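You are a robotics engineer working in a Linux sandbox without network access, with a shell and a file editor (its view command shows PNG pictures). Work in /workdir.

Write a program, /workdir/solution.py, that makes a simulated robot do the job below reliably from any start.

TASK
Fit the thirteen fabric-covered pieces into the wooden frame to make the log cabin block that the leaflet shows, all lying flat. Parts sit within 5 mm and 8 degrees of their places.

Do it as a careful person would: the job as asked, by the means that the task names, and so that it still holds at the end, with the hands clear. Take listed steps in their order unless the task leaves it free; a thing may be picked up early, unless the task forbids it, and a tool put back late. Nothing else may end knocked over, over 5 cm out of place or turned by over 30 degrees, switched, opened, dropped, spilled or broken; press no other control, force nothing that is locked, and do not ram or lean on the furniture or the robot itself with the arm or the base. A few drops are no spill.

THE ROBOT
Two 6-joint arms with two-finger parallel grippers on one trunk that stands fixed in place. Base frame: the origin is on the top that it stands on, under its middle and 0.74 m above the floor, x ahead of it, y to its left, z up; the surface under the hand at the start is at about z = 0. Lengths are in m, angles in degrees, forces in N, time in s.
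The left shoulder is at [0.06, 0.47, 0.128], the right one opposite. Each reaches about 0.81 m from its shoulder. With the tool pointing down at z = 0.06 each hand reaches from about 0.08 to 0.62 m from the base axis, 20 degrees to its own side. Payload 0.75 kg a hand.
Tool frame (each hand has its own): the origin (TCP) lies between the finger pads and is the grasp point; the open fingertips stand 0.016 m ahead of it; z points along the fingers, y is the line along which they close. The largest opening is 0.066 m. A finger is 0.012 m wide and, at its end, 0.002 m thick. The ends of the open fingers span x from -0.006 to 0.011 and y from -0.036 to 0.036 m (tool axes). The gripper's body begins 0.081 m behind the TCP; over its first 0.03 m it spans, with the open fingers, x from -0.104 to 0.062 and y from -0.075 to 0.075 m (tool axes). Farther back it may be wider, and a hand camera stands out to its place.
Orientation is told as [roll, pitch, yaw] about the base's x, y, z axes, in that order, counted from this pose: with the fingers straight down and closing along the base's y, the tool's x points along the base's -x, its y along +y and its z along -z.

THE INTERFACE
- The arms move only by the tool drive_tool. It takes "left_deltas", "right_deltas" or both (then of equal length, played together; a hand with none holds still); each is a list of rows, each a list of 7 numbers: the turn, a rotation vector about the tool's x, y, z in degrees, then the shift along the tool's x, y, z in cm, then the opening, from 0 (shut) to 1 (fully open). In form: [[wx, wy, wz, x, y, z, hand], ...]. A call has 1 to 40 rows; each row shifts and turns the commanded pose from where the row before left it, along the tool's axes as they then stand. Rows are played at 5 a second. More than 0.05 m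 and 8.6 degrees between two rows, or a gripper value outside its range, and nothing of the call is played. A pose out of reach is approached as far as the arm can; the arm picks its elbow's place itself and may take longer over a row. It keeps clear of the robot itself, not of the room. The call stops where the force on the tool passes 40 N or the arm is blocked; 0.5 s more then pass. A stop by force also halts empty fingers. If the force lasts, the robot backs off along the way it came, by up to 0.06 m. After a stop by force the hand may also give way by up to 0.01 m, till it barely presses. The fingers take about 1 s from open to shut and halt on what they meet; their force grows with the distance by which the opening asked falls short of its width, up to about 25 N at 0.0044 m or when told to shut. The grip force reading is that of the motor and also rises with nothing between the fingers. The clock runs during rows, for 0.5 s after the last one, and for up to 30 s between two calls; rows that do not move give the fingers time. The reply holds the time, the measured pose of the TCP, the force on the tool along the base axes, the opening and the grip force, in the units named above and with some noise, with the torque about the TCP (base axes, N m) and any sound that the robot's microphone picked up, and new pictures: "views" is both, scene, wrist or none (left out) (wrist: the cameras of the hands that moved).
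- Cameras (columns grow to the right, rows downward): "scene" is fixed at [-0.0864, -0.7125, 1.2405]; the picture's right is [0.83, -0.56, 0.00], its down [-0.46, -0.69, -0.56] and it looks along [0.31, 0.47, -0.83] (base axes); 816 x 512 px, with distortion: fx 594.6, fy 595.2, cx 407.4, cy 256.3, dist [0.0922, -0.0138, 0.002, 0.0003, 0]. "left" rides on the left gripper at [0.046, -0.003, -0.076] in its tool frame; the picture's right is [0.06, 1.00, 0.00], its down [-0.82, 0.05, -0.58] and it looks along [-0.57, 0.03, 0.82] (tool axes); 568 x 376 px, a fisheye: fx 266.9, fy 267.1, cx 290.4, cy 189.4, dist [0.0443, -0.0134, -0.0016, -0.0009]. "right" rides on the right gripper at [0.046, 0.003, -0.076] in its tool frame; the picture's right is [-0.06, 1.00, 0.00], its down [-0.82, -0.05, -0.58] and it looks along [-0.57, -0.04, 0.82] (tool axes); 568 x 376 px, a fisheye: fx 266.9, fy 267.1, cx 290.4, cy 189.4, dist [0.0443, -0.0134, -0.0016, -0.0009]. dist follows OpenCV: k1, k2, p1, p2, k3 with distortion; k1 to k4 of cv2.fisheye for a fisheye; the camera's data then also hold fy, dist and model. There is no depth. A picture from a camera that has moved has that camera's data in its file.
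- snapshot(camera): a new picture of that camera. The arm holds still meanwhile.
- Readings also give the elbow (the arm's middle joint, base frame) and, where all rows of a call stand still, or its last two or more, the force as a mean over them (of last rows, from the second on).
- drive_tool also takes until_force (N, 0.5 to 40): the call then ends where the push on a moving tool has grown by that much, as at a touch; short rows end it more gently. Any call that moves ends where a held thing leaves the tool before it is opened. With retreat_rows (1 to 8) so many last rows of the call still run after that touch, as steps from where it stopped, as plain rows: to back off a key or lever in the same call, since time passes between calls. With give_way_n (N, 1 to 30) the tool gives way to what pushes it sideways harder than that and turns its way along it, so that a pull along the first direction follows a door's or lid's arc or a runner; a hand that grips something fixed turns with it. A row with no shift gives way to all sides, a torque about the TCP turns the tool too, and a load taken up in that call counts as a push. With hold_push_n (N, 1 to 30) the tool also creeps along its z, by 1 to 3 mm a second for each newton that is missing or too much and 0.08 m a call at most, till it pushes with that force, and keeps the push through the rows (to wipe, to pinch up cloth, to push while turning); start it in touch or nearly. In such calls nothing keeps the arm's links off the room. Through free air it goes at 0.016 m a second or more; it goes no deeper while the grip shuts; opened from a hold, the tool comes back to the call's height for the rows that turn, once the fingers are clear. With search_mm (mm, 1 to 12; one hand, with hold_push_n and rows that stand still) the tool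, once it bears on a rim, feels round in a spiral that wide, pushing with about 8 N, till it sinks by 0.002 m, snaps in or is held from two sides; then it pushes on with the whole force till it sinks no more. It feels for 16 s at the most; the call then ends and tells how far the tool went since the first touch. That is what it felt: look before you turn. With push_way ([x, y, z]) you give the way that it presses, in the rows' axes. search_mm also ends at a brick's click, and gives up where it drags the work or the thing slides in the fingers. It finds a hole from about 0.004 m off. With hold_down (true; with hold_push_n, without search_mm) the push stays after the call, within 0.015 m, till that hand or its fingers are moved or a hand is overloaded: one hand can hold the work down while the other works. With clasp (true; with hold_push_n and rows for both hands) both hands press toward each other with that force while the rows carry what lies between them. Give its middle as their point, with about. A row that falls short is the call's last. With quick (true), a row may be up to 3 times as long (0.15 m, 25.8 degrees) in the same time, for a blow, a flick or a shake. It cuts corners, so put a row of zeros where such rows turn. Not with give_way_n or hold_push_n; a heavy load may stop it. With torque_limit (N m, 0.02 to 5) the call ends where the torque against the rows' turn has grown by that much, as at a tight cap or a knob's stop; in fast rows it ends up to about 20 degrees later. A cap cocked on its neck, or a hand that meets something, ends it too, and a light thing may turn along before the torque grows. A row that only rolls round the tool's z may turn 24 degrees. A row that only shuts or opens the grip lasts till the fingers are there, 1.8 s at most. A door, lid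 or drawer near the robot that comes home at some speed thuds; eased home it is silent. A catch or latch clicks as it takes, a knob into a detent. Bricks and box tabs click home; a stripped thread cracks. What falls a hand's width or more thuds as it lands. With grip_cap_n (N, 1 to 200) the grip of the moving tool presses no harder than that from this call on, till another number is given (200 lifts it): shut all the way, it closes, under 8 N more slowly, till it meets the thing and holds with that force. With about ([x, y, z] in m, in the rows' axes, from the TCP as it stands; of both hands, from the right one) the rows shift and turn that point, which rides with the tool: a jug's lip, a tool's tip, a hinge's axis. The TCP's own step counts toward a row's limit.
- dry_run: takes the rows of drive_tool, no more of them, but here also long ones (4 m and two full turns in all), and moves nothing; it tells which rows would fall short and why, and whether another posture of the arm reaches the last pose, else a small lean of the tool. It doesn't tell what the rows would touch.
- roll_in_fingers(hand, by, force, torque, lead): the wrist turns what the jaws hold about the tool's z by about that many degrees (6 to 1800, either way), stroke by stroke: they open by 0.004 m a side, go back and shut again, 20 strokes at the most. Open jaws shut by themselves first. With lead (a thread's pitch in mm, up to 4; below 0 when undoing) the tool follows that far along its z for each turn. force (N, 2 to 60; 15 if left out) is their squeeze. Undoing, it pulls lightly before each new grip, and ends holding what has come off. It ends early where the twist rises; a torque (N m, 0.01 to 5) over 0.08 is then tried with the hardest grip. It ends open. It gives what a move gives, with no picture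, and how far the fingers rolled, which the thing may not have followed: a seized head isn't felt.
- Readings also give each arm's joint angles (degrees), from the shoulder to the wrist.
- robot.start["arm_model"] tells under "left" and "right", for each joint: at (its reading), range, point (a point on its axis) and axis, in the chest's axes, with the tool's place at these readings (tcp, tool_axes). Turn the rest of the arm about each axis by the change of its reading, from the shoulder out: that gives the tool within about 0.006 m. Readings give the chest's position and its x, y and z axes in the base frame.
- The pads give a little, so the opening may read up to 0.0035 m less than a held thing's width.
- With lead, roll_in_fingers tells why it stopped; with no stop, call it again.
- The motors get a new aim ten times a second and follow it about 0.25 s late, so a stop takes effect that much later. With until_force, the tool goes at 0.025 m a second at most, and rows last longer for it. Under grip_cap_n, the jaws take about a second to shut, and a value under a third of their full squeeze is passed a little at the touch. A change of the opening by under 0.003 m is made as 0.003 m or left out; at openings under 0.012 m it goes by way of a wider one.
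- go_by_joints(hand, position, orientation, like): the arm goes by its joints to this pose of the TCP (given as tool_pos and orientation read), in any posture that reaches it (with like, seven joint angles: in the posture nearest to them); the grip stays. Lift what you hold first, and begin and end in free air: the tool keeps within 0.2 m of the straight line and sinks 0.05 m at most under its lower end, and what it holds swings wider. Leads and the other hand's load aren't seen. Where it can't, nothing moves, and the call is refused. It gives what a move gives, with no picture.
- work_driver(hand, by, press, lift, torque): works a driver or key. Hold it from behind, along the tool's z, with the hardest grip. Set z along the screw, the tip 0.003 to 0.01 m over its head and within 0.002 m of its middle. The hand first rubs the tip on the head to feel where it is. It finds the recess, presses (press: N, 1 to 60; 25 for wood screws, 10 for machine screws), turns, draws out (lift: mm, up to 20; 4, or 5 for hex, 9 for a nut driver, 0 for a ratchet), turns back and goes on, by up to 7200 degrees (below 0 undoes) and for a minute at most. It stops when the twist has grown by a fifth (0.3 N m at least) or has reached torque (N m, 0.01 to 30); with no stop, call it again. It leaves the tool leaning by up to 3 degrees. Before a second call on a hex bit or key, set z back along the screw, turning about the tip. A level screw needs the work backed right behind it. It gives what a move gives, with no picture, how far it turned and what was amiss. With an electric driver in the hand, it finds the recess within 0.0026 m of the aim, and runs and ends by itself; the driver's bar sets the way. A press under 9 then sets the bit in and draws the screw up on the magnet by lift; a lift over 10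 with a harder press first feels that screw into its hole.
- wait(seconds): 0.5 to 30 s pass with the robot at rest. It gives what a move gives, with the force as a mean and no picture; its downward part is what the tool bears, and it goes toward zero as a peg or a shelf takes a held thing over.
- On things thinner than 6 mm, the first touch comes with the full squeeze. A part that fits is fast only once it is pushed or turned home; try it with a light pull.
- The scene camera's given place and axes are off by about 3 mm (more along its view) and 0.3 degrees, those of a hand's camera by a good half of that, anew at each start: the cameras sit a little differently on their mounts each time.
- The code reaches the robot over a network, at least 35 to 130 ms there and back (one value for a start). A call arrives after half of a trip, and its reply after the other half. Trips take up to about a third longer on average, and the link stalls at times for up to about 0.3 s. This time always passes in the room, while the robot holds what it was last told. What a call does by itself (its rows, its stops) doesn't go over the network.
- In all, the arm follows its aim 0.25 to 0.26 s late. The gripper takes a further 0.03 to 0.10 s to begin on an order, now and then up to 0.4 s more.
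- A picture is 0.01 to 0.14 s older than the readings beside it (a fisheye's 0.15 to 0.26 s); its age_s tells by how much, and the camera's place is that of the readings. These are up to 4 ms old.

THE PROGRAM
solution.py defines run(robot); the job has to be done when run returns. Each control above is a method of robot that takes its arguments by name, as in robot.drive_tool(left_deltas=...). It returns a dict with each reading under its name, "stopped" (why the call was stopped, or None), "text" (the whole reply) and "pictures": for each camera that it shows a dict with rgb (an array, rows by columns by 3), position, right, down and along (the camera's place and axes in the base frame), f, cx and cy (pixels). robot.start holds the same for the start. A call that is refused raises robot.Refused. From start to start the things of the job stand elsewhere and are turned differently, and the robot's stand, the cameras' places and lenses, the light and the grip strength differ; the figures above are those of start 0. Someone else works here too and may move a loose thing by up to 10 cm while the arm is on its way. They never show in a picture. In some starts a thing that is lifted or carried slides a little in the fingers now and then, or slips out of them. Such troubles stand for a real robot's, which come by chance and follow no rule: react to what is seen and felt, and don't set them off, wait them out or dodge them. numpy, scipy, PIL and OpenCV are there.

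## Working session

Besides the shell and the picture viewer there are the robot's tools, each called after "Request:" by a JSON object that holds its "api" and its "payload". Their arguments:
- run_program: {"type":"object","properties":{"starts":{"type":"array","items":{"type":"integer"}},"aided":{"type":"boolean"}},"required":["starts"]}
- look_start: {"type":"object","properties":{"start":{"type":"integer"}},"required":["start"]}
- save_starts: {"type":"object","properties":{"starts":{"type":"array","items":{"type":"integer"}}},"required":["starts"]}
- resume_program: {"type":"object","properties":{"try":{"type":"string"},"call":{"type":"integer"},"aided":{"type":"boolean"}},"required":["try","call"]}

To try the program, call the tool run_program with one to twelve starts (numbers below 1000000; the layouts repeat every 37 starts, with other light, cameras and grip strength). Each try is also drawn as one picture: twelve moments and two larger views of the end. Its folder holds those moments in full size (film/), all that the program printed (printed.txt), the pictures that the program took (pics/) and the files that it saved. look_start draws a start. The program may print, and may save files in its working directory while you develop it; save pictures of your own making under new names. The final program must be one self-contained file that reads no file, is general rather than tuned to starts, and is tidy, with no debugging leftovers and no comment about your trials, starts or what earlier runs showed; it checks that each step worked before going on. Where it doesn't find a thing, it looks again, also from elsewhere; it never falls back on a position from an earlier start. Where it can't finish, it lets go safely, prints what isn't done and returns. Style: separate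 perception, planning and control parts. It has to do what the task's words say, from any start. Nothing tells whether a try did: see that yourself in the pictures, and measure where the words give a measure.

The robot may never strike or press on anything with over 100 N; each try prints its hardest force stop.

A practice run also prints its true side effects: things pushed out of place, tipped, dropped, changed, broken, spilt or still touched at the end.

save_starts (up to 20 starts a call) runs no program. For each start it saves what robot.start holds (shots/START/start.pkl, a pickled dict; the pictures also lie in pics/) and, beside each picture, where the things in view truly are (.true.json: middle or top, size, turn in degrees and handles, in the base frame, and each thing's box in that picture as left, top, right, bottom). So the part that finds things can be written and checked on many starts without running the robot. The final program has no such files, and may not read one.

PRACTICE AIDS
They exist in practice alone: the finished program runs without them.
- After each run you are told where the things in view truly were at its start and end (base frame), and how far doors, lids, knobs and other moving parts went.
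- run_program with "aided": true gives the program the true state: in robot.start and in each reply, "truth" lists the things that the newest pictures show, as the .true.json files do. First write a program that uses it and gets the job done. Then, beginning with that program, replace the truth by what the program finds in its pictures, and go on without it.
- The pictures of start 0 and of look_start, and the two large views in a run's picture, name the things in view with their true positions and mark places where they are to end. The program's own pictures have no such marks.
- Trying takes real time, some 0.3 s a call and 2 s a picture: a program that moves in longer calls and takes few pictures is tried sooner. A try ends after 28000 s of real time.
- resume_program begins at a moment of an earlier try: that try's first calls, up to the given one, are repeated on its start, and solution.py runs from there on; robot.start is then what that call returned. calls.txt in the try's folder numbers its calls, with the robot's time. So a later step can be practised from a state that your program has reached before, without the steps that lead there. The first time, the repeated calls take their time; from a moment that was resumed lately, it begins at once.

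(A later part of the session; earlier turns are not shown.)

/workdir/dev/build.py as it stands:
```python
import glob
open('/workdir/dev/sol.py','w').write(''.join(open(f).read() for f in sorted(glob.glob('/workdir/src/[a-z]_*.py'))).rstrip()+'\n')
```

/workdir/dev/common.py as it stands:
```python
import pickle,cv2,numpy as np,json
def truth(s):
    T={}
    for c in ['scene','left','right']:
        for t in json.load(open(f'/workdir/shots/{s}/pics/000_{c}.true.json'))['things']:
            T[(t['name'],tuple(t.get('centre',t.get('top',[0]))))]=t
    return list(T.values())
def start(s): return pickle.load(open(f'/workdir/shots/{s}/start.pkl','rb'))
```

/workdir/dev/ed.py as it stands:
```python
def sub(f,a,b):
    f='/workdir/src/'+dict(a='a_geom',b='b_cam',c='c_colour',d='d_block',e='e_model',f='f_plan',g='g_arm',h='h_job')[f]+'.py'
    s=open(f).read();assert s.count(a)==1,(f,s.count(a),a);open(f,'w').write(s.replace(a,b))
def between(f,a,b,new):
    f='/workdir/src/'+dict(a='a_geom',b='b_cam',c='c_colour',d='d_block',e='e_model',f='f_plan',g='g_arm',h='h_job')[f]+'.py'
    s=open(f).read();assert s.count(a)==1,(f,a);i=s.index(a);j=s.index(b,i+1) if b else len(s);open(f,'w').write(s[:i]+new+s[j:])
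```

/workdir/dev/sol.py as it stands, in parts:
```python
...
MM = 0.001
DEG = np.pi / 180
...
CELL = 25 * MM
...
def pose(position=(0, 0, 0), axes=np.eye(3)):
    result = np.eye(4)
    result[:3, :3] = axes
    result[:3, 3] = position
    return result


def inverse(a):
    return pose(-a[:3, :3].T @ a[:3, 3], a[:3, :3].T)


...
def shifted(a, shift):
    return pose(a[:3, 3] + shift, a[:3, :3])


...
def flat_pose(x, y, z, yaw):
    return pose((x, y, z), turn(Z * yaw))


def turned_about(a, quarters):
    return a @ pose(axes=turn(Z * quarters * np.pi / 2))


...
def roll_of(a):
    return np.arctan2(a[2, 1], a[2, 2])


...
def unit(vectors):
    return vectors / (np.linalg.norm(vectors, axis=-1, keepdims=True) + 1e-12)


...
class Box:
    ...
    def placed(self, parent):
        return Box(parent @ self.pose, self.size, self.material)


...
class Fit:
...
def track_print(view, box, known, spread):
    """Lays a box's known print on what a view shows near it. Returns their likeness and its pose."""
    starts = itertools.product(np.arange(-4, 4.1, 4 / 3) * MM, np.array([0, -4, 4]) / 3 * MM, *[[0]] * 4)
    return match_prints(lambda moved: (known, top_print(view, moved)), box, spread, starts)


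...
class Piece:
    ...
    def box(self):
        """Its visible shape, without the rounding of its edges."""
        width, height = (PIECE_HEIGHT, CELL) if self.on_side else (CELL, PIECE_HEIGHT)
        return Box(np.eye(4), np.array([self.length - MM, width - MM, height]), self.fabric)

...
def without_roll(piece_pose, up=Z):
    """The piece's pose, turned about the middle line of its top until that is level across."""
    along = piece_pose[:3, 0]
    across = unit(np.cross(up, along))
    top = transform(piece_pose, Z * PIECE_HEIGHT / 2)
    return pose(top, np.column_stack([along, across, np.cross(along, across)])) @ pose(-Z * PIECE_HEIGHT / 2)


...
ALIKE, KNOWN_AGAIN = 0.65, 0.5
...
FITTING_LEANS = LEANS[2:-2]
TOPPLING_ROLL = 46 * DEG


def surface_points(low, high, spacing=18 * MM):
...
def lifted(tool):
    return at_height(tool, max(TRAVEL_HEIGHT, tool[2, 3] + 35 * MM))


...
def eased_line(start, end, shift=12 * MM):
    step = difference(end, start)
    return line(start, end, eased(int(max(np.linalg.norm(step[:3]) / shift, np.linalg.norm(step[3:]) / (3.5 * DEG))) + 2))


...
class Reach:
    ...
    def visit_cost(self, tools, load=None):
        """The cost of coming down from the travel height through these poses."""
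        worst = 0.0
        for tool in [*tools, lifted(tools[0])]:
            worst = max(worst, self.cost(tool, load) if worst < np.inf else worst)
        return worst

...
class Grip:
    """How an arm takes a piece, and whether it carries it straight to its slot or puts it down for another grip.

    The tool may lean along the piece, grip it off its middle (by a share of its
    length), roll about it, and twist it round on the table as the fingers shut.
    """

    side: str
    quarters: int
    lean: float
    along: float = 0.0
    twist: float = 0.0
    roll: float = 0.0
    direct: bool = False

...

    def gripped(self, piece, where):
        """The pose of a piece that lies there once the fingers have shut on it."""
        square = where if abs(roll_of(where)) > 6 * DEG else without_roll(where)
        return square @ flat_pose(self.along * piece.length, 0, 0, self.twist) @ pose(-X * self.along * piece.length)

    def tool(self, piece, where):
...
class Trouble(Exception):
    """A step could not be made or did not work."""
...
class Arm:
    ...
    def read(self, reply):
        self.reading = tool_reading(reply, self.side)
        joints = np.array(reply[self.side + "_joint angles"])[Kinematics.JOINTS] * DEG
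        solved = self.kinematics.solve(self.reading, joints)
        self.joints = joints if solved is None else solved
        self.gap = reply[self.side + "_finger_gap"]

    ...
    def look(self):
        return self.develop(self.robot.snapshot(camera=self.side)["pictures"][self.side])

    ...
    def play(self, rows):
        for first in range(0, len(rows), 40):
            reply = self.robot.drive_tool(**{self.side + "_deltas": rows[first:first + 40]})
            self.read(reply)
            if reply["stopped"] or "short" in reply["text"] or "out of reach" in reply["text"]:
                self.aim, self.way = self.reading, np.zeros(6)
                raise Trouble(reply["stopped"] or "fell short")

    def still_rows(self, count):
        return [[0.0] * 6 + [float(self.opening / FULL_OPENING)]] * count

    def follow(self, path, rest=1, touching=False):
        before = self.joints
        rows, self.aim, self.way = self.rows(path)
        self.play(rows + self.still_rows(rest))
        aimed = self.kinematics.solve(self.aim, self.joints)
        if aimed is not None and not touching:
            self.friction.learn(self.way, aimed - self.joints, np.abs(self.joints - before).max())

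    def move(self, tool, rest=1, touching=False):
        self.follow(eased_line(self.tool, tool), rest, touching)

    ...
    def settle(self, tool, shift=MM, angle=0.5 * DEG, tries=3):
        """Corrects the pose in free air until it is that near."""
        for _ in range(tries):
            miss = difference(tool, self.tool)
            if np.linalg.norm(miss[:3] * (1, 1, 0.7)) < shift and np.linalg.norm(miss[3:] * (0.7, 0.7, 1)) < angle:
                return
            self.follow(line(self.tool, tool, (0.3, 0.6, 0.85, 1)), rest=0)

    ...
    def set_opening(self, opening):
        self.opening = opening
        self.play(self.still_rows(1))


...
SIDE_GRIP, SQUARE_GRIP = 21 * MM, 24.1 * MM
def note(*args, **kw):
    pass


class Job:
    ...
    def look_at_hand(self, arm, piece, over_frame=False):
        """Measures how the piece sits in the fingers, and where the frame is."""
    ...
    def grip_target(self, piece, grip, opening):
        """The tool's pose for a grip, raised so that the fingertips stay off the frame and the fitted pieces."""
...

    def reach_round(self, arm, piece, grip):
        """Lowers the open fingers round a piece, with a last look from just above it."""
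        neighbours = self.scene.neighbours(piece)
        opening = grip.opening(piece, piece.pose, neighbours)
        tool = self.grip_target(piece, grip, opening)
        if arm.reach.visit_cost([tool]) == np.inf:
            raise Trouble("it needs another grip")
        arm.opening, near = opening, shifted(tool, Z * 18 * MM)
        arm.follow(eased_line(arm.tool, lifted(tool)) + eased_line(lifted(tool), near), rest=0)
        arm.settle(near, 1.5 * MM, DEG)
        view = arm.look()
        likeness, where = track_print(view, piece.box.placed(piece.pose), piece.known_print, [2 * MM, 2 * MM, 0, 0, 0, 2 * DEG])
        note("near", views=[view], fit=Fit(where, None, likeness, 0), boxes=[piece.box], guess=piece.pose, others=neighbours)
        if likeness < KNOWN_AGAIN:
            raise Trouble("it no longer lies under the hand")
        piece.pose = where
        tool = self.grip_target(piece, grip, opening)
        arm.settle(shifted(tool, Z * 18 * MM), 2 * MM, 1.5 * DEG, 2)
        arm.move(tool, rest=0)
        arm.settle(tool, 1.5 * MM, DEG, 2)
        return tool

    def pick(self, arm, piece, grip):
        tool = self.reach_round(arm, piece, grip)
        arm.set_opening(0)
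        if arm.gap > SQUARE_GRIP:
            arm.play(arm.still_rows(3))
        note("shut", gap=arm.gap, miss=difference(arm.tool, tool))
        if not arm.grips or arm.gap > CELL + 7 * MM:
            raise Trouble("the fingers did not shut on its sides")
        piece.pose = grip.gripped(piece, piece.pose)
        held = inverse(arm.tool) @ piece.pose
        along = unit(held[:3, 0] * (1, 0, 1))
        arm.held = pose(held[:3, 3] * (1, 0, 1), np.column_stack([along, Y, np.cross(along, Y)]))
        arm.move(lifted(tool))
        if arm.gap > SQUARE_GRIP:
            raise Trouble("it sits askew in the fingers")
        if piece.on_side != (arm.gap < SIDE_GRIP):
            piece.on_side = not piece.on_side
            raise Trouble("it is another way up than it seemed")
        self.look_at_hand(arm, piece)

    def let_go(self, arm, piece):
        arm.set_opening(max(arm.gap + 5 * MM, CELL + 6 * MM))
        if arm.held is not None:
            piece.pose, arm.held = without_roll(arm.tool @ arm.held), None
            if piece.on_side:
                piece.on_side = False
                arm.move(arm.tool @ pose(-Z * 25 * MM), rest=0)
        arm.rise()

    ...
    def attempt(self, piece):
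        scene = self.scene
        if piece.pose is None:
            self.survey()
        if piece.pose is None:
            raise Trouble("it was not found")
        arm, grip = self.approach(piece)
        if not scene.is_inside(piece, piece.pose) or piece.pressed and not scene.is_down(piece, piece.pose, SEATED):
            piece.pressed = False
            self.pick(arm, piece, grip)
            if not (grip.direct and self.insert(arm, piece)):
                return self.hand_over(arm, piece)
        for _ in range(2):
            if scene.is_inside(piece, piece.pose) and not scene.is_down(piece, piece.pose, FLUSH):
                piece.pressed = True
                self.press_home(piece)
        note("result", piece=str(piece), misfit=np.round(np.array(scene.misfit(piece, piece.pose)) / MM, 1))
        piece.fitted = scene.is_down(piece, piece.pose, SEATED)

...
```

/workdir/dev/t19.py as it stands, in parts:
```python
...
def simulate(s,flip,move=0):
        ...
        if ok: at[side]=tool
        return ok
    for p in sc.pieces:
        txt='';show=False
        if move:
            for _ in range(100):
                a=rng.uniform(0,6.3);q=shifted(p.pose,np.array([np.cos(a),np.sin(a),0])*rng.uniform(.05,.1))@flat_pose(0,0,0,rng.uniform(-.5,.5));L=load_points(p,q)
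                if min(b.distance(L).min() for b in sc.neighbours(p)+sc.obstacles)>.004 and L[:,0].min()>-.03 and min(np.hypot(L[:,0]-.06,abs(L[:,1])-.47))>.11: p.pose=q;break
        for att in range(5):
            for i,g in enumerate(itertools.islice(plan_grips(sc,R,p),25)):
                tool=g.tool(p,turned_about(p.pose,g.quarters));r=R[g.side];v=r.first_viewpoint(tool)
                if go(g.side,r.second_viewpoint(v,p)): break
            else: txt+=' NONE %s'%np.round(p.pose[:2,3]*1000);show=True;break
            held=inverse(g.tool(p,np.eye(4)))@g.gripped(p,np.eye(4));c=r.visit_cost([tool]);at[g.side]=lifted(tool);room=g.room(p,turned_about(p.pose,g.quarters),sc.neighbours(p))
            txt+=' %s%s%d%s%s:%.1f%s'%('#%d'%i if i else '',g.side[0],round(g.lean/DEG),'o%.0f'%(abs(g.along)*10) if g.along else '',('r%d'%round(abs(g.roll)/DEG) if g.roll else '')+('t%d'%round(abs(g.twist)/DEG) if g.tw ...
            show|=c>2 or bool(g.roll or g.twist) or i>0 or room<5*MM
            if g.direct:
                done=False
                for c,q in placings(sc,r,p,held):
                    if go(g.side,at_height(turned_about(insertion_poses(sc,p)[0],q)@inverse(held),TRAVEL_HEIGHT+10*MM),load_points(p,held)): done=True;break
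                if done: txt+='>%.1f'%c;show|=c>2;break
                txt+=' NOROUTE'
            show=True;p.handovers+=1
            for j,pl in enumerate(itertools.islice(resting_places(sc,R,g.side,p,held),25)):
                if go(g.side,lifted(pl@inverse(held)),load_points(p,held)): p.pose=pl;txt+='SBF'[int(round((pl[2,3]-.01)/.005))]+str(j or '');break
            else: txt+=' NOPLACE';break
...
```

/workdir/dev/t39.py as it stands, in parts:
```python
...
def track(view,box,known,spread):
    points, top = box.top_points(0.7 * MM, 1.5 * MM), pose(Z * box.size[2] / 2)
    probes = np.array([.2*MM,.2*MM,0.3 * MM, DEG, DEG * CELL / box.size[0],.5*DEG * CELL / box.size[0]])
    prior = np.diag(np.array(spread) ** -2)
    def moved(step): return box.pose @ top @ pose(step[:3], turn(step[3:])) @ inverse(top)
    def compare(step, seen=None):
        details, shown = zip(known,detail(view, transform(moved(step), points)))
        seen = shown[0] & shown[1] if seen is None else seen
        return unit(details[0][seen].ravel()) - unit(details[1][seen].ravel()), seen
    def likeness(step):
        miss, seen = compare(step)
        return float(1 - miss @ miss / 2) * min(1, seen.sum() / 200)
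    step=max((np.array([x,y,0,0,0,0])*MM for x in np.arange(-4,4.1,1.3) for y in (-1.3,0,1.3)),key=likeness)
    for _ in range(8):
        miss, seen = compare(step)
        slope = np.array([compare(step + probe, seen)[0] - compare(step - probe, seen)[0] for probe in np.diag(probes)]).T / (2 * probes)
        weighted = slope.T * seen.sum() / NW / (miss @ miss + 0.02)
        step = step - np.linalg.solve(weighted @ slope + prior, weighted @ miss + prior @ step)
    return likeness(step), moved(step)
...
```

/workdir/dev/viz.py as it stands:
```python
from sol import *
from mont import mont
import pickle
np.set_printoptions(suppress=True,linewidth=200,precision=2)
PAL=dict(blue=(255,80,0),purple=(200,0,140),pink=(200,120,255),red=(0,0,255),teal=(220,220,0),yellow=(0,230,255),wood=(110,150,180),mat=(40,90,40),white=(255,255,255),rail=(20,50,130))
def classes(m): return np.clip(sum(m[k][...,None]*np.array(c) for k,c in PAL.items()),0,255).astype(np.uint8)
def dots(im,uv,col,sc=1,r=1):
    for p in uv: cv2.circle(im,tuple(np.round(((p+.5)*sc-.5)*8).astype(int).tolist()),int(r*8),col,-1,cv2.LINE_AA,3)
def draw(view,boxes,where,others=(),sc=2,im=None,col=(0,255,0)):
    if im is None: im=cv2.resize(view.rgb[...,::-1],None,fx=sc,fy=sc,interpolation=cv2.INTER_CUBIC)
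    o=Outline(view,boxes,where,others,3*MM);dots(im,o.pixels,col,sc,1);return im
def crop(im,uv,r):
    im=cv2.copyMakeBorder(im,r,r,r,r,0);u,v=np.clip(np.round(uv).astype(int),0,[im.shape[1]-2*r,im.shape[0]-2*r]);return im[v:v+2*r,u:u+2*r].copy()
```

```bash
cd /workdir/dev; python3 - <<'E'
from ed import *
sub('f','''TOPPLING_ROLL = 46 * DEG
''','''TOPPLING_ROLL = 46 * DEG
JAMMING_ANGLE = 10 * DEG
''')
sub('f','''    The tool may lean along the piece, grip it off its middle (by a share of its
    length), roll about it, and twist it round on the table as the fingers shut.
''','''    The tool may lean along the piece, grip it off its middle (by a share of its
    length) and roll about it. A twisted grip only turns the piece on the table:
    the fingers jam before they are square on it, and it would swing if lifted.
''')
sub('f','''    def gripped(self, piece, where):
        """The pose of a piece that lies there once the fingers have shut on it."""
        square = where if abs(roll_of(where)) > 6 * DEG else without_roll(where)
        return square @ flat_pose(self.along * piece.length, 0, 0, self.twist) @ pose(-X * self.along * piece.length)
''','''    def gripped(self, piece, where, short_by=0.0):
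        """The pose of a piece that lies there once the fingers have shut on it, or have nearly turned it square."""
        square = where if abs(roll_of(where)) > 6 * DEG else without_roll(where)
        turned = flat_pose(self.along * piece.length, 0, 0, self.twist - np.sign(self.twist) * short_by)
        return square @ turned @ pose(-X * self.along * piece.length)
''')
between('h','    def reach_round(self','    def let_go(self','''    def reach_round(self, arm, piece, grip):
        """Lowers the open fingers round a piece, with a last look from just above it."""
        neighbours = self.scene.neighbours(piece)
        opening = grip.opening(piece, piece.pose, neighbours)
        tool = self.grip_target(piece, grip, opening)
        if arm.reach.visit_cost([tool]) == np.inf:
            raise Trouble("it needs another grip")
        arm.opening, near = opening, shifted(tool, Z * 18 * MM)
        arm.follow(eased_line(arm.tool, lifted(tool)) + eased_line(lifted(tool), near), rest=0)
        arm.settle(near, 1.5 * MM, DEG)
        view = arm.look()
        likeness, where = track_print(view, piece.box.placed(piece.pose), piece.known_print, [2 * MM, 2 * MM, 0, 0, 0, 2 * DEG])
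        note("near", views=[view], fit=Fit(where, None, likeness, 0), boxes=[piece.box], guess=piece.pose, others=neighbours)
        if likeness < KNOWN_AGAIN:
            raise Trouble("it no longer lies under the hand")
        piece.pose = where
        tool = self.grip_target(piece, grip, opening)
        arm.settle(shifted(tool, Z * 18 * MM), 2 * MM, 1.5 * DEG, 2)
        arm.move(tool, rest=0)
        arm.settle(tool, 1.5 * MM, DEG, 2)

    def grasp(self, arm, piece, grip):
        self.reach_round(arm, piece, grip)
        arm.set_opening(0)
        if arm.gap > SQUARE_GRIP:
            arm.play(arm.still_rows(3))
        note("shut", gap=arm.gap)
        if not arm.grips or arm.gap > CELL + 7 * MM:
            raise Trouble("the fingers did not shut on its sides")
        piece.pose = grip.gripped(piece, piece.pose, JAMMING_ANGLE)

    def lift(self, arm, piece):
        """Lifts the grasped piece and checks how it sits. One that may hang crooked goes straight back down."""
        held = inverse(arm.tool) @ piece.pose
        along = unit(held[:3, 0] * (1, 0, 1))
        arm.held = pose(held[:3, 3] * (1, 0, 1), np.column_stack([along, Y, np.cross(along, Y)]))
        grasping = arm.tool
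        arm.move(lifted(grasping))
        if arm.gap > SQUARE_GRIP:
            raise Trouble("it sits askew in the fingers")
        if piece.on_side != (arm.gap < SIDE_GRIP):
            piece.on_side = not piece.on_side
            raise Trouble("it is another way up than it seemed")
        try:
            self.look_at_hand(arm, piece)
        except Trouble:
            if arm.grips:
                arm.move(shifted(grasping, Z * 4 * MM), touching=True)
                self.let_go(arm, piece)
            raise

''')
sub('h','''            self.pick(arm, piece, grip)
''','''            self.grasp(arm, piece, grip)
            if grip.twist:
                return self.let_go(arm, piece)
            self.lift(arm, piece)
''')
s=open('t19.py').read()
s=s.replace("            if g.direct:\n","            if g.twist: p.pose=g.gripped(p,turned_about(p.pose,g.quarters),JAMMING_ANGLE);continue\n            if g.direct:\n").replace('range(5)','range(8)')
open('t19.py','w').write(s)
E
python3 build.py; (time python3 t19.py "range(0,37,2)" 0 m | grep -E "t[24]0|NO|LOOP" | cut -c1-400) > /tmp/a.txt 2>&1 & cd /workdir/dev; python3 t19.py "range(1,37,2)" 1 m | grep -E "t[24]0|NO|LOOP" | cut -c1-400; wait; cat /tmp/a.txt
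```

```text
1 1 pu4 r0:0.0F l0:0.0>0.0|ye4 r24t40:0.8 #1r24o2:0.8>0.3|te2 r0:0.0S r-16:0.0>1.3 12s
3 1 pi6 r-32t40:0.9 r-32o2:0.3B r-8:0.0>0.0|pu4 r16:0.1F l0:0.0>0.0|te2 r0:0.0B l-24:0.7>0.0|wh2 l8t40:0.8 l8:1.5>0.0 14s
5 1 pi5 l24t20:0.5 l24o2:0.5 NOROUTEF l8:0.0>0.2|pu4 r0:0.0S l16:0.0>0.0|te2 r0:0.0S l8:0.3>0.0 12s
7 1 pu4 r-16t20:0.1 r-24:0.0F l0:0.0>0.0|te2 r0:0.0S l-16:0.2>0.0|wh1 NONE [561. -59.]|re1 l-32:0.0S r-16:0.0>0.1 17s
9 1 bl7 l0:0.0S l-24:0.0>0.7|pi6 r24t40:1.7 r24o2:0.4>0.1|pi5 l0:0.0F r0:0.0>0.0|te3 l-40:0.2S r-16:0.2>0.0|re1 l0:0.0S r-16:0.1>0.0 28s
13 1 pu5 r0:0.0S l-8:0.3>0.0|pu4 r-32t20:0.0 r-32:0.3F l0:0.0>0.0|te2 r0:0.0S l8:0.0>0.0 10s
15 1 bl7 l0:0.0S l-24:0.0>0.7|pi5 l24:0.6F r0:0.0>0.0|re1 NONE [552. -61.] 9s
21 1 pu4 r-8:0.0F l0:0.0>0.0|te2 r0:0.0S l8:0.1>0.0|wh1 NONE [563. -28.] 8s
25 1 pu5 r0:0.0S l-8:0.5>0.0|pu4 r-24o2r24t20:1.5 r-40t40:0.9 r-40t20:0.3 r-40:0.9F l0:0.0>0.0|te2 r0:0.0S l-8:0.0>0.0 21s
27 1 pu4 r16:0.0F l0:0.0>0.0|te2 r0:0.0S l-16:0.3>0.0|wh2 l-24t40:0.6 l-16t20:0.9 l-24:0.6>0.0 9s
29 1 pi5 l0:0.0F r0:0.0>0.0|ye4 #1r24o2r24t40:1.5 r-40t40:0.7 r-40:1.1B r0:0.0>0.0 17s
31 1 pi5 l0:0.0F r0:0.0>0.0|ye4 r16t40:1.5 r-8o2:1.4>0.0|te3 l0:0.9S r-16:0.1>0.0|re1 l0:0.0S r-16:0.1>0.0 26s
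33 1 bl7 l-16r12:0.3S r-8:1.0>0.0|pi5 l-8:0.9F r0:0.0>0.0|ye4 r-32t40:0.6 r-32t20:0.1 r-24o2:0.9>0.0|re1 NONE [563. -79.] 12s
0 0 bl7 l0:0.0S r-8:0.1>0.2|pu5 l0:0.1S r-8:0.1>0.0|pu4 r16o2t40:1.7 r24o2:1.9>0.0|ye3 l0:0.0S r8:0.0>0.0 14s
2 0 bl6 r0:0.0F l0:0.1>0.0|pu5 l24t40:0.3 #1l24:0.9>0.1|pu4 r8r12:0.0F l0:0.0>0.0|re1 l0:0.0S l-24:0.0>0.4 14s
10 0 bl7 l0:0.0S r-8:0.9>0.0|pi6 l-16t20:0.1 l-16:0.7>0.0|ye3 l0:0.0S r16:0.1>0.0 14s
12 0 bl7 l8o2t40:0.5 l16o2:0.5>0.1|bl6 r0:0.0F l0:0.0>0.0|pu4 r0:0.0F l0:0.0>0.0 8s
20 0 bl7 l0:0.0S r-8:0.9>0.0|pu5 l0:0.0S r-8:0.9>0.0|pu4 r32o3t40:2.2 r8o3t40:1.6 r16o3:1.6F r-8:0.0>0.0|te2 l-8:0.0S r-8:0.0>0.0 24s
22 0 bl7 l16o2t40:0.4 l16o2:1.1>0.0|bl6 r0:0.0F l0:0.0>0.0|pu4 r0:1.8F l0:0.0>0.0 10s
30 0 bl7 l0:0.0S r-8:0.2>0.2|pi5 r-16o3t20:0.7 r-24o3:0.8F r0:0.0>0.0|pu5 l0:0.0S r-8:0.2>0.0|ye3 l0:0.0S r-8:0.0>0.0 15s
32 0 bl7 l-16r12t20:0.5 l-16r12t20:0.2 l-16r12:0.5S r-16:0.8>0.0|pu5 l0:0.0S l-24:0.0>0.5|ye3 l0:0.0S r16:0.0>0.0|re1 NONE [561.  38.] 22s
34 0 bl7 l0:0.0S r-8:0.9>0.0|ye3 l0:0.0S r16:0.1>0.0|te3 r16t20:1.4 r16:2.6>0.1|re1 NONE [ 44. -77.] 16s
36 0 bl7 l0:0.0S r-8:0.8>0.1|pu5 l0:0.0S r-8:0.8>0.0|ye4 r-40t40:0.0 r-32t20:0.4 r-32o2:0.0S r-8:0.0>0.0|ye3 l0:0.0S r-8:0.5>0.0 19s

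real	4m10.323s
user	4m5.276s
sys	0m2.395s
```

```bash
cd /workdir; python3 dev/build.py; cp dev/sol.py v/sol_016.py; cp -r src v/src_016; cat dev/build.py; cat dev/sumr.py
```

```text
import glob
open('/workdir/dev/sol.py','w').write(''.join(open(f).read() for f in sorted(glob.glob('/workdir/src/[a-z]_*.py'))).rstrip()+'\n')
import sys,glob,re,itertools
for d in sorted(glob.glob('/workdir/runs/%s*'%sys.argv[1])):
    try: L=open(d+'/notes.txt').read().splitlines()
    except FileNotFoundError: continue
    ev=[]
    for l in L:
        w=l.split()
        if w[2]=='trouble': ev.append((re.sub(r'-cell piece| piece=|why=','',' '+' '.join(w[3:]))[:90],w[0]))
        elif w[2]=='result':
            m=[float(x) for x in re.findall(r'-?\d+\.\d*',l.split('misfit')[1])]
            ev.append((w[3][6:8]+w[4][0]+('' if max(m)<3 else '!%s'%m),w[0]))
        elif w[2] in('put','pressed','survey'): ev.append((w[2],w[0]))
        elif w[2]=='inside':
            m=[float(x) for x in re.findall(r'-?\d+\.\d*',l.split('misfit')[1].split('rims')[0])];ev.append(('i' if m[0]<3 and max(m[1:])<12 else 'i%s'%[round(x) for x in m],w[0]))
    out=[]
    for k,g in itertools.groupby(ev,key=lambda e:e[0]):
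        g=list(g);out.append(k+('x%d'%len(g) if len(g)>1 else '')+('@'+g[0][1] if len(k)>8 else ''))
    print(d.split('/')[-1],L[-1].split()[1],' '.join(out));print()
```

Request:
{"api": "run_program", "payload": {"starts": [41,11,12,14,16,17,18,21,23,24], "aided": true}}

```text
start 41: the program ran to its end; ended at 1033 s after 642 calls; force stops 0; side effects: none; picture: runs/016_start41/film.png
truly, at the start (base frame, m): block frame middle [0.322, -0.032, 0.01], turned -93.0 degrees; fabric square middle [0.166, 0.088, 0.01], turned -41.0 degrees; fabric square middle [0.423, -0.318, 0.016], turned 97.0 degrees; short fabric log middle [0.483, 0.248, 0.01], turned -43.0 degrees; short fabric log middle [0.321, -0.407, 0.016], turned -91.0 degrees; short fabric log middle [0.34, 0.155, 0.016], turned -90.0 degrees; short fabric log middle [0.435, -0.202, 0.016], turned -14.0 degrees; long fabric log middle [0.131, -0.221, 0.01], turned -1.0 degrees; long fabric log middle [0.224, -0.279, 0.015], turned 168.0 degrees; long fabric log middle [0.378, -0.37, 0.016], turned -91.0 degrees; long fabric log middle [0.418, 0.33, 0.016], turned -2.0 degrees; long fabric log middle [0.317, -0.243, 0.016], turned -85.0 degrees; long fabric log middle [0.396, 0.193, 0.016], turned -90.0 degrees; long fabric log middle [0.221, 0.351, 0.01], turned 75.0 degrees; large design board middle [0.35, -0.315, 0.003], turned -91.0 degrees; small design board middle [0.34, 0.235, 0.003], turned -90.0 degrees
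truly, at the end (base frame, m): block frame middle [0.322, -0.032, 0.01], turned -94.0 degrees; fabric square middle [0.324, -0.032, 0.02], turned 176.0 degrees; fabric square middle [0.321, -0.058, 0.02], turned -94.0 degrees; short fabric log middle [0.295, -0.043, 0.02], turned -94.0 degrees; short fabric log middle [0.311, -0.005, 0.02], turned 176.0 degrees; short fabric log middle [0.348, -0.033, 0.02], turned -94.0 degrees; short fabric log middle [0.319, -0.083, 0.02], turned -4.0 degrees; long fabric log middle [0.271, -0.041, 0.02], turned -94.0 degrees; long fabric log middle [0.313, 0.019, 0.02], turned -4.0 degrees; long fabric log middle [0.373, -0.035, 0.02], turned -94.0 degrees; long fabric log middle [0.318, -0.107, 0.02], turned -4.0 degrees; long fabric log middle [0.246, -0.04, 0.02], turned -94.0 degrees; long fabric log middle [0.314, 0.044, 0.02], turned 176.0 degrees; long fabric log middle [0.397, -0.037, 0.02], turned -94.0 degrees; large design board middle [0.35, -0.315, 0.003], turned -91.0 degrees; small design board middle [0.34, 0.235, 0.003], turned -90.0 degrees

start 11: the program ran to its end; ended at 1119 s after 708 calls; force stops 0; side effects: none; picture: runs/016_start11/film.png
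truly, at the start (base frame, m): block frame middle [0.347, 0.017, 0.01], turned -87.0 degrees; fabric square middle [0.332, 0.476, 0.01], turned 61.0 degrees; fabric square middle [0.405, -0.125, 0.013], turned 104.0 degrees; short fabric log middle [0.484, 0.328, 0.01], turned -15.0 degrees; short fabric log middle [0.324, -0.356, 0.016], turned -90.0 degrees; short fabric log middle [0.167, 0.147, 0.01], turned 36.0 degrees; short fabric log middle [0.148, -0.079, 0.01], turned 156.0 degrees; long fabric log middle [0.198, -0.382, 0.013], turned -33.0 degrees; long fabric log middle [0.241, -0.184, 0.016], turned 140.0 degrees; long fabric log middle [0.416, -0.223, 0.016], turned 119.0 degrees; long fabric log middle [0.48, 0.435, 0.01], turned 73.0 degrees; long fabric log middle [0.324, -0.222, 0.016], turned -90.0 degrees; long fabric log middle [0.405, 0.224, 0.016], turned 93.0 degrees; long fabric log middle [0.188, 0.243, 0.013], turned -170.0 degrees; small design board middle [0.336, 0.288, 0.003], turned -89.0 degrees; large design board middle [0.352, -0.264, 0.003], turned -90.0 degrees
truly, at the end (base frame, m): block frame middle [0.347, 0.015, 0.01], turned -87.0 degrees; fabric square middle [0.348, 0.014, 0.02], turned -177.0 degrees; fabric square middle [0.348, -0.011, 0.02], turned -177.0 degrees; short fabric log middle [0.322, 0.003, 0.02], turned -87.0 degrees; short fabric log middle [0.333, 0.041, 0.02], turned -177.0 degrees; short fabric log middle [0.373, 0.018, 0.02], turned 93.0 degrees; short fabric log middle [0.349, -0.035, 0.02], turned 3.0 degrees; long fabric log middle [0.297, 0.0, 0.02], turned -87.0 degrees; long fabric log middle [0.332, 0.066, 0.02], turned 3.0 degrees; long fabric log middle [0.398, 0.019, 0.02],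 turned -87.0 degrees; long fabric log middle [0.351, -0.06, 0.02], turned -177.0 degrees; long fabric log middle [0.273, -0.001, 0.02], turned -87.0 degrees; long fabric log middle [0.331, 0.09, 0.02], turned 3.0 degrees; long fabric log middle [0.423, 0.019, 0.02], turned -87.0 degrees; small design board middle [0.336, 0.288, 0.003], turned -89.0 degrees; large design board middle [0.352, -0.264, 0.003], turned -90.0 degrees

start 12: the program ran to its end; ended at 1161 s after 713 calls; force stops 0; side effects: none; picture: runs/016_start12/film.png
truly, at the start (base frame, m): block frame middle [0.353, 0.02, 0.01], turned -89.0 degrees; fabric square middle [0.202, 0.244, 0.01], turned 72.0 degrees; fabric square middle [0.535, -0.265, 0.01], turned 71.0 degrees; short fabric log middle [0.331, 0.482, 0.01], turned 75.0 degrees; short fabric log middle [0.312, -0.357, 0.016], turned -90.0 degrees; short fabric log middle [0.52, 0.356, 0.01], turned -76.0 degrees; short fabric log middle [0.409, -0.143, 0.016], turned -170.0 degrees; long fabric log middle [0.238, -0.371, 0.016], turned 93.0 degrees; long fabric log middle [0.119, -0.182, 0.01], turned -176.0 degrees; long fabric log middle [0.368, -0.32, 0.016], turned -90.0 degrees; long fabric log middle [0.056, 0.248, 0.01], turned 36.0 degrees; long fabric log middle [0.312, -0.223, 0.016], turned -90.0 degrees; long fabric log middle [0.439, 0.25, 0.015], turned -65.0 degrees; long fabric log middle [0.241, 0.404, 0.014], turned 101.0 degrees; small design board middle [0.34, 0.285, 0.003], turned -90.0 degrees; large design board middle [0.34, -0.265, 0.003], turned -90.0 degrees
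truly, at the end (base frame, m): block frame middle [0.354, 0.02, 0.01], turned -89.0 degrees; fabric square middle [0.355, 0.019, 0.02], turned -179.0 degrees; fabric square middle [0.353, -0.006, 0.02], turned 91.0 degrees; short fabric log middle [0.328, 0.006, 0.02], turned -90.0 degrees; short fabric log middle [0.34, 0.046, 0.02], turned 1.0 degrees; short fabric log middle [0.38, 0.021, 0.02], turned 91.0 degrees; short fabric log middle [0.356, -0.031, 0.02], turned 1.0 degrees; long fabric log middle [0.303, 0.007, 0.02], turned 91.0 degrees; long fabric log middle [0.34, 0.071, 0.02], turned -179.0 degrees; long fabric log middle [0.404, 0.022, 0.02], turned -89.0 degrees; long fabric log middle [0.355, -0.055, 0.02], turned -179.0 degrees; long fabric log middle [0.279, 0.006, 0.02], turned -89.0 degrees; long fabric log middle [0.34, 0.095, 0.02], turned 1.0 degrees; long fabric log middle [0.429, 0.022, 0.02], turned -89.0 degrees; small design board middle [0.34, 0.285, 0.003], turned -90.0 degrees; large design board middle [0.34, -0.265, 0.003], turned -90.0 degrees

start 14: the program ran to its end; ended at 1167 s after 752 calls; force stops 0; side effects: none; picture: runs/016_start14/film.png
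truly, at the start (base frame, m): block frame middle [0.312, 0.069, 0.01], turned -89.0 degrees; fabric square middle [0.407, 0.206, 0.016], turned -178.0 degrees; fabric square middle [0.465, 0.011, 0.01], turned 128.0 degrees; short fabric log middle [0.419, 0.51, 0.01], turned -137.0 degrees; short fabric log middle [0.46, -0.224, 0.014], turned 70.0 degrees; short fabric log middle [0.173, 0.249, 0.01], turned 123.0 degrees; short fabric log middle [0.38, -0.121, 0.016], turned 118.0 degrees; long fabric log middle [0.205, -0.293, 0.013], turned -111.0 degrees; long fabric log middle [0.226, -0.086, 0.016], turned 174.0 degrees; long fabric log middle [0.368, -0.27, 0.016], turned -90.0 degrees; long fabric log middle [0.34, 0.39, 0.016], turned -90.0 degrees; long fabric log middle [0.312, -0.173, 0.016], turned -90.0 degrees; long fabric log middle [0.434, 0.333, 0.015], turned -41.0 degrees; long fabric log middle [0.284, 0.365, 0.016], turned -90.0 degrees; small design board middle [0.34, 0.335, 0.003], turned -90.0 degrees; large design board middle [0.34, -0.215, 0.003], turned -90.0 degrees
truly, at the end (base frame, m): block frame middle [0.312, 0.068, 0.01], turned -90.0 degrees; fabric square middle [0.314, 0.069, 0.02], turned 89.0 degrees; fabric square middle [0.313, 0.042, 0.02], turned 0.0 degrees; short fabric log middle [0.286, 0.056, 0.02], turned 90.0 degrees; short fabric log middle [0.3, 0.094, 0.02], turned 180.0 degrees; short fabric log middle [0.339, 0.067, 0.02], turned 90.0 degrees; short fabric log middle [0.312, 0.017, 0.02], turned 180.0 degrees; long fabric log middle [0.262, 0.055, 0.02], turned -90.0 degrees; long fabric log middle [0.301, 0.119, 0.02], turned 180.0 degrees; long fabric log middle [0.363, 0.067, 0.02], turned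 -90.0 degrees; long fabric log middle [0.313, -0.008, 0.02], turned 0.0 degrees; long fabric log middle [0.237, 0.056, 0.02], turned -90.0 degrees; long fabric log middle [0.3, 0.143, 0.02], turned 180.0 degrees; long fabric log middle [0.388, 0.068, 0.02], turned 90.0 degrees; small design board middle [0.34, 0.335, 0.003], turned -90.0 degrees; yellow t-shirt middle [0.521, -0.522, -0.001], its own corners (two of the hem, then the upper outer ends) [[0.29, -0.358, 0.002], [0.29, -0.692, 0.002], [0.634, -0.704, -0.087], [0.636, -0.273, 0.003]], the middle of its top edge [0.724, -0.525, 0.002], 100% lying open

start 16: the program ran to its end; ended at 977 s after 637 calls; force stops 0; side effects: none; picture: runs/016_start16/film.png
truly, at the start (base frame, m): block frame middle [0.313, 0.026, 0.01], turned -87.0 degrees; fabric square middle [0.323, 0.463, 0.01], turned 108.0 degrees; fabric square middle [0.458, 0.031, 0.01], turned -47.0 degrees; short fabric log middle [0.462, 0.46, 0.01], turned 172.0 degrees; short fabric log middle [0.331, -0.349, 0.016], turned -89.0 degrees; short fabric log middle [0.218, 0.415, 0.01], turned 73.0 degrees; short fabric log middle [0.383, -0.176, 0.016], turned -89.0 degrees; long fabric log middle [0.196, -0.383, 0.01], turned -52.0 degrees; long fabric log middle [0.082, -0.276, 0.01], turned 3.0 degrees; long fabric log middle [0.386, -0.31, 0.016], turned -89.0 degrees; long fabric log middle [0.326, 0.357, 0.016], turned -112.0 degrees; long fabric log middle [0.328, -0.215, 0.016], turned -89.0 degrees; long fabric log middle [0.442, 0.272, 0.015], turned -131.0 degrees; long fabric log middle [0.111, 0.241, 0.01], turned -13.0 degrees; large design board middle [0.357, -0.256, 0.003], turned -89.0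 degrees; small design board middle [0.34, 0.285, 0.003], turned -90.0 degrees
truly, at the end (base frame, m): block frame middle [0.313, 0.023, 0.01], turned -88.0 degrees; fabric square middle [0.314, 0.024, 0.02], turned 2.0 degrees; fabric square middle [0.314, -0.002, 0.02], turned -89.0 degrees; short fabric log middle [0.288, 0.01, 0.02], turned 92.0 degrees; short fabric log middle [0.299, 0.049, 0.02], turned 2.0 degrees; short fabric log middle [0.339, 0.025, 0.02], turned -88.0 degrees; short fabric log middle [0.315, -0.027, 0.02], turned 2.0 degrees; long fabric log middle [0.263, 0.008, 0.02], turned -88.0 degrees; long fabric log middle [0.299, 0.074, 0.02], turned 2.0 degrees; long fabric log middle [0.364, 0.025, 0.02], turned -88.0 degrees; long fabric log middle [0.316, -0.052, 0.02], turned -178.0 degrees; long fabric log middle [0.238, 0.007, 0.02], turned -88.0 degrees; long fabric log middle [0.298, 0.098, 0.02], turned -178.0 degrees; long fabric log middle [0.388, 0.026, 0.02], turned 92.0 degrees; small design board middle [0.34, 0.285, 0.003], turned -90.0 degrees; yellow t-shirt middle [0.521, -0.572, -0.001], its own corners (two of the hem, then the upper outer ends) [[0.289, -0.409, 0.002], [0.289, -0.742, 0.002], [0.633, -0.754, -0.087], [0.636, -0.323, 0.003]], the middle of its top edge [0.724, -0.575, 0.002], 100% lying open

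start 17: the program ran to its end; ended at 1167 s after 692 calls; force stops 0; side effects: none; picture: runs/016_start17/film.png
truly, at the start (base frame, m): block frame middle [0.33, -0.04, 0.01], turned -90.0 degrees; fabric square middle [0.452, 0.285, 0.01], turned -86.0 degrees; fabric square middle [0.474, 0.012, 0.01], turned -141.0 degrees; short fabric log middle [0.52, 0.279, 0.01], turned 33.0 degrees; short fabric log middle [0.504, -0.351, 0.01], turned -179.0 degrees; short fabric log middle [0.353, 0.142, 0.016], turned 162.0 degrees; short fabric log middle [0.428, -0.205, 0.016], turned 41.0 degrees; long fabric log middle [0.229, -0.314, 0.016], turned 84.0 degrees; long fabric log middle [0.213, -0.19, 0.015], turned -23.0 degrees; long fabric log middle [0.368, -0.37, 0.016], turned -90.0 degrees; long fabric log middle [0.364, 0.399, 0.015], turned 128.0 degrees; long fabric log middle [0.312, -0.273, 0.016], turned -90.0 degrees; long fabric log middle [0.1, 0.254, 0.01], turned -15.0 degrees; long fabric log middle [0.276, 0.278, 0.016], turned -88.0 degrees; small design board middle [0.333, 0.25, 0.003], turned -88.0 degrees; large design board middle [0.34, -0.315, 0.003], turned -90.0 degrees
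truly, at the end (base frame, m): block frame middle [0.33, -0.035, 0.01], turned -91.0 degrees; fabric square middle [0.331, -0.036, 0.02], turned -90.0 degrees; fabric square middle [0.328, -0.061, 0.02], turned 179.0 degrees; short fabric log middle [0.304, -0.046, 0.02], turned -91.0 degrees; short fabric log middle [0.318, -0.009, 0.02], turned -1.0 degrees; short fabric log middle [0.356, -0.034, 0.02], turned 89.0 degrees; short fabric log middle [0.33, -0.086, 0.02], turned 179.0 degrees; long fabric log middle [0.279, -0.046, 0.02], turned 89.0 degrees; long fabric log middle [0.319, 0.016, 0.02], turned -1.0 degrees; long fabric log middle [0.381, -0.035, 0.02], turned -91.0 degrees; long fabric log middle [0.329, -0.11, 0.02], turned 179.0 degrees; long fabric log middle [0.255, -0.047, 0.02], turned -91.0 degrees; long fabric log middle [0.319, 0.041, 0.02], turned 179.0 degrees; long fabric log middle [0.406, -0.036, 0.02], turned 89.0 degrees; large design board middle [0.34, -0.315, 0.003], turned -90.0 degrees; small design board middle [0.333, 0.25, 0.003], turned -88.0 degrees

start 18: the program ran to its end; ended at 1040 s after 691 calls; force stops 0; side effects: none; picture: runs/016_start18/film.png
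truly, at the start (base frame, m): block frame middle [0.356, -0.041, 0.01], turned -85.0 degrees; fabric square middle [0.101, -0.135, 0.01], turned -56.0 degrees; fabric square middle [0.428, -0.321, 0.016], turned 5.0 degrees; short fabric log middle [0.258, 0.189, 0.016], turned 155.0 degrees; short fabric log middle [0.479, -0.255, 0.01], turned -96.0 degrees; short fabric log middle [0.369, 0.131, 0.016], turned 168.0 degrees; short fabric log middle [0.374, -0.241, 0.016], turned -91.0 degrees; long fabric log middle [0.218, -0.277, 0.015], turned -179.0 degrees; long fabric log middle [0.169, -0.21, 0.01], turned -10.0 degrees; long fabric log middle [0.37, -0.376, 0.016], turned -91.0 degrees; long fabric log middle [0.299, 0.258, 0.016], turned 19.0 degrees; long fabric log middle [0.317, -0.278, 0.016], turned -91.0 degrees; long fabric log middle [0.48, 0.201, 0.013], turned -174.0 degrees; long fabric log middle [0.26, 0.452, 0.01], turned 34.0 degrees; large design board middle [0.344, -0.32, 0.003], turned -91.0 degrees; small design board middle [0.333, 0.227, 0.003], turned -91.0 degrees
truly, at the end (base frame, m): block frame middle [0.356, -0.037, 0.01], turned -86.0 degrees; fabric square middle [0.357, -0.038, 0.02], turned -176.0 degrees; fabric square middle [0.357, -0.063, 0.02], turned -176.0 degrees; short fabric log middle [0.331, -0.052, 0.02], turned 94.0 degrees; short fabric log middle [0.342, -0.012, 0.02], turned -176.0 degrees; short fabric log middle [0.382, -0.036, 0.02], turned 94.0 degrees; short fabric log middle [0.36, -0.088, 0.02], turned 4.0 degrees; long fabric log middle [0.306, -0.053, 0.02], turned -86.0 degrees; long fabric log middle [0.341, 0.013, 0.02], turned -176.0 degrees; long fabric log middle [0.407, -0.033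, 0.02], turned -86.0 degrees; long fabric log middle [0.362, -0.112, 0.02], turned -176.0 degrees; long fabric log middle [0.282, -0.055, 0.02], turned -86.0 degrees; long fabric log middle [0.338, 0.037, 0.02], turned -176.0 degrees; long fabric log middle [0.431, -0.032, 0.02], turned -86.0 degrees; large design board middle [0.342, -0.32, 0.003], turned -91.0 degrees; small design board middle [0.333, 0.227, 0.003], turned -91.0 degrees

start 21: the program ran to its end; ended at 1013 s after 628 calls; force stops 0; side effects: none; picture: runs/016_start21/film.png
truly, at the start (base frame, m): block frame middle [0.335, 0.065, 0.01], turned -92.0 degrees; fabric square middle [0.142, 0.249, 0.01], turned 70.0 degrees; fabric square middle [0.48, 0.016, 0.01], turned 64.0 degrees; short fabric log middle [0.24, 0.258, 0.013], turned -81.0 degrees; short fabric log middle [0.373, -0.166, 0.016], turned -173.0 degrees; short fabric log middle [0.295, 0.277, 0.016], turned 95.0 degrees; short fabric log middle [0.454, -0.15, 0.015], turned -71.0 degrees; long fabric log middle [0.197, -0.351, 0.014], turned 6.0 degrees; long fabric log middle [0.207, -0.154, 0.015], turned 173.0 degrees; long fabric log middle [0.365, -0.269, 0.016], turned -90.0 degrees; long fabric log middle [0.286, 0.355, 0.016], turned -173.0 degrees; long fabric log middle [0.308, -0.173, 0.016], turned -90.0 degrees; long fabric log middle [0.503, 0.299, 0.01], turned 90.0 degrees; long fabric log middle [0.29, 0.543, 0.01], turned 177.0 degrees; large design board middle [0.336, -0.215, 0.003], turned -90.0 degrees; small design board middle [0.34, 0.335, 0.003], turned -90.0 degrees
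truly, at the end (base frame, m): block frame middle [0.337, 0.067, 0.01], turned -92.0 degrees; fabric square middle [0.337, 0.065, 0.02], turned 89.0 degrees; fabric square middle [0.336, 0.04, 0.02], turned -2.0 degrees; short fabric log middle [0.311, 0.056, 0.02], turned -92.0 degrees; short fabric log middle [0.326, 0.093, 0.02], turned -2.0 degrees; short fabric log middle [0.363, 0.066, 0.02], turned 88.0 degrees; short fabric log middle [0.336, 0.016, 0.02], turned 178.0 degrees; long fabric log middle [0.286, 0.055, 0.02], turned -92.0 degrees; long fabric log middle [0.325, 0.118, 0.02], turned 178.0 degrees; long fabric log middle [0.388, 0.065, 0.02], turned -92.0 degrees; long fabric log middle [0.335, -0.009, 0.02], turned 178.0 degrees; long fabric log middle [0.261, 0.056, 0.02], turned -92.0 degrees; long fabric log middle [0.327, 0.142, 0.02], turned 178.0 degrees; long fabric log middle [0.412, 0.064, 0.02], turned 88.0 degrees; small design board middle [0.34, 0.335, 0.003], turned -90.0 degrees; yellow t-shirt middle [0.521, -0.522, -0.001], its own corners (two of the hem, then the upper outer ends) [[0.289, -0.359, 0.002], [0.289, -0.692, 0.002], [0.633, -0.704, -0.087], [0.636, -0.273, 0.003]], the middle of its top edge [0.724, -0.525, 0.002], 100% lying open

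start 23: the program ran to its end; ended at 912 s after 591 calls; force stops 0; side effects: none; picture: runs/016_start23/film.png
truly, at the start (base frame, m): block frame middle [0.33, -0.04, 0.01], turned -90.0 degrees; fabric square middle [0.179, 0.012, 0.01], turned 19.0 degrees; fabric square middle [0.468, 0.146, 0.01], turned -27.0 degrees; short fabric log middle [0.388, 0.277, 0.016], turned 142.0 degrees; short fabric log middle [0.49, -0.333, 0.01], turned 111.0 degrees; short fabric log middle [0.346, 0.461, 0.01], turned 163.0 degrees; short fabric log middle [0.364, -0.231, 0.016], turned -90.0 degrees; long fabric log middle [0.234, -0.442, 0.016], turned -81.0 degrees; long fabric log middle [0.149, -0.158, 0.01], turned 55.0 degrees; long fabric log middle [0.363, -0.365, 0.016], turned -90.0 degrees; long fabric log middle [0.112, 0.158, 0.01], turned 30.0 degrees; long fabric log middle [0.308, -0.268, 0.016], turned -90.0 degrees; long fabric log middle [0.524, 0.274, 0.01], turned 51.0 degrees; long fabric log middle [0.284, 0.265, 0.016], turned -90.0 degrees; small design board middle [0.34, 0.235, 0.003], turned -90.0 degrees; large design board middle [0.336, -0.31, 0.003], turned -90.0 degrees
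truly, at the end (base frame, m): block frame middle [0.331, -0.039, 0.01], turned -91.0 degrees; fabric square middle [0.332, -0.04, 0.02], turned -1.0 degrees; fabric square middle [0.33, -0.065, 0.02], turned -91.0 degrees; short fabric log middle [0.305, -0.052, 0.02], turned 89.0 degrees; short fabric log middle [0.318, -0.013, 0.02], turned 179.0 degrees; short fabric log middle [0.357, -0.039, 0.02], turned 89.0 degrees; short fabric log middle [0.331, -0.09, 0.02], turned -1.0 degrees; long fabric log middle [0.28, -0.051, 0.02], turned -91.0 degrees; long fabric log middle [0.32, 0.012, 0.02], turned 179.0 degrees; long fabric log middle [0.382, -0.04, 0.02], turned -91.0 degrees; long fabric log middle [0.329, -0.114, 0.02], turned 179.0 degrees; long fabric log middle [0.255, -0.051, 0.02], turned -91.0 degrees; long fabric log middle [0.32, 0.037, 0.02], turned -1.0 degrees; long fabric log middle [0.406, -0.04, 0.02], turned 89.0 degrees; large design board middle [0.336, -0.31, 0.003], turned -90.0 degrees; small design board middle [0.34, 0.235, 0.003], turned -90.0 degrees

start 24: the program ran to its end; ended at 973 s after 631 calls; force stops 0; side effects: none; picture: runs/016_start24/film.png
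truly, at the start (base frame, m): block frame middle [0.28, 0.01, 0.01], turned -90.0 degrees; fabric square middle [0.263, 0.164, 0.016], turned 101.0 degrees; fabric square middle [0.427, 0.048, 0.01], turned 158.0 degrees; short fabric log middle [0.382, 0.171, 0.01], turned -111.0 degrees; short fabric log middle [0.262, -0.357, 0.016], turned -90.0 degrees; short fabric log middle [0.467, 0.355, 0.01], turned -10.0 degrees; short fabric log middle [0.457, -0.252, 0.01], turned 165.0 degrees; long fabric log middle [0.123, -0.127, 0.01], turned 73.0 degrees; long fabric log middle [0.192, -0.313, 0.016], turned 105.0 degrees; long fabric log middle [0.357, -0.232, 0.016], turned -69.0 degrees; long fabric log middle [0.328, 0.28, 0.016], turned 3.0 degrees; long fabric log middle [0.262, -0.223, 0.016], turned -90.0 degrees; long fabric log middle [0.088, 0.243, 0.01], turned -119.0 degrees; long fabric log middle [0.208, 0.393, 0.016], turned -82.0 degrees; small design board middle [0.28, 0.283, 0.003], turned -93.0 degrees; log cabin leaflet middle [0.585, 0.011, 0.133], turned -90.0 degrees
truly, at the end (base frame, m): block frame middle [0.281, 0.011, 0.01], turned -91.0 degrees; fabric square middle [0.281, 0.012, 0.02], turned -1.0 degrees; fabric square middle [0.279, -0.015, 0.02], turned 89.0 degrees; short fabric log middle [0.254, 0.0, 0.02], turned 89.0 degrees; short fabric log middle [0.268, 0.037, 0.02], turned -1.0 degrees; short fabric log middle [0.307, 0.011, 0.02], turned -91.0 degrees; short fabric log middle [0.28, -0.04, 0.02], turned -1.0 degrees; long fabric log middle [0.23, -0.002, 0.02], turned 89.0 degrees; long fabric log middle [0.268, 0.062, 0.02], turned 179.0 degrees; long fabric log middle [0.332, 0.009, 0.02], turned -91.0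 degrees; long fabric log middle [0.28, -0.065, 0.02], turned -1.0 degrees; long fabric log middle [0.205, -0.001, 0.02], turned -91.0 degrees; long fabric log middle [0.269, 0.086, 0.02], turned 179.0 degrees; long fabric log middle [0.356, 0.009, 0.02], turned 89.0 degrees; small design board middle [0.28, 0.283, 0.003], turned -93.0 degrees; yellow t-shirt middle [0.471, -0.572, -0.001], its own corners (two of the hem, then the upper outer ends) [[0.239, -0.409, 0.002], [0.239, -0.742, 0.002], [0.583, -0.754, -0.087], [0.586, -0.323, 0.003]], the middle of its top edge [0.674, -0.575, 0.002], 100% lying open
```

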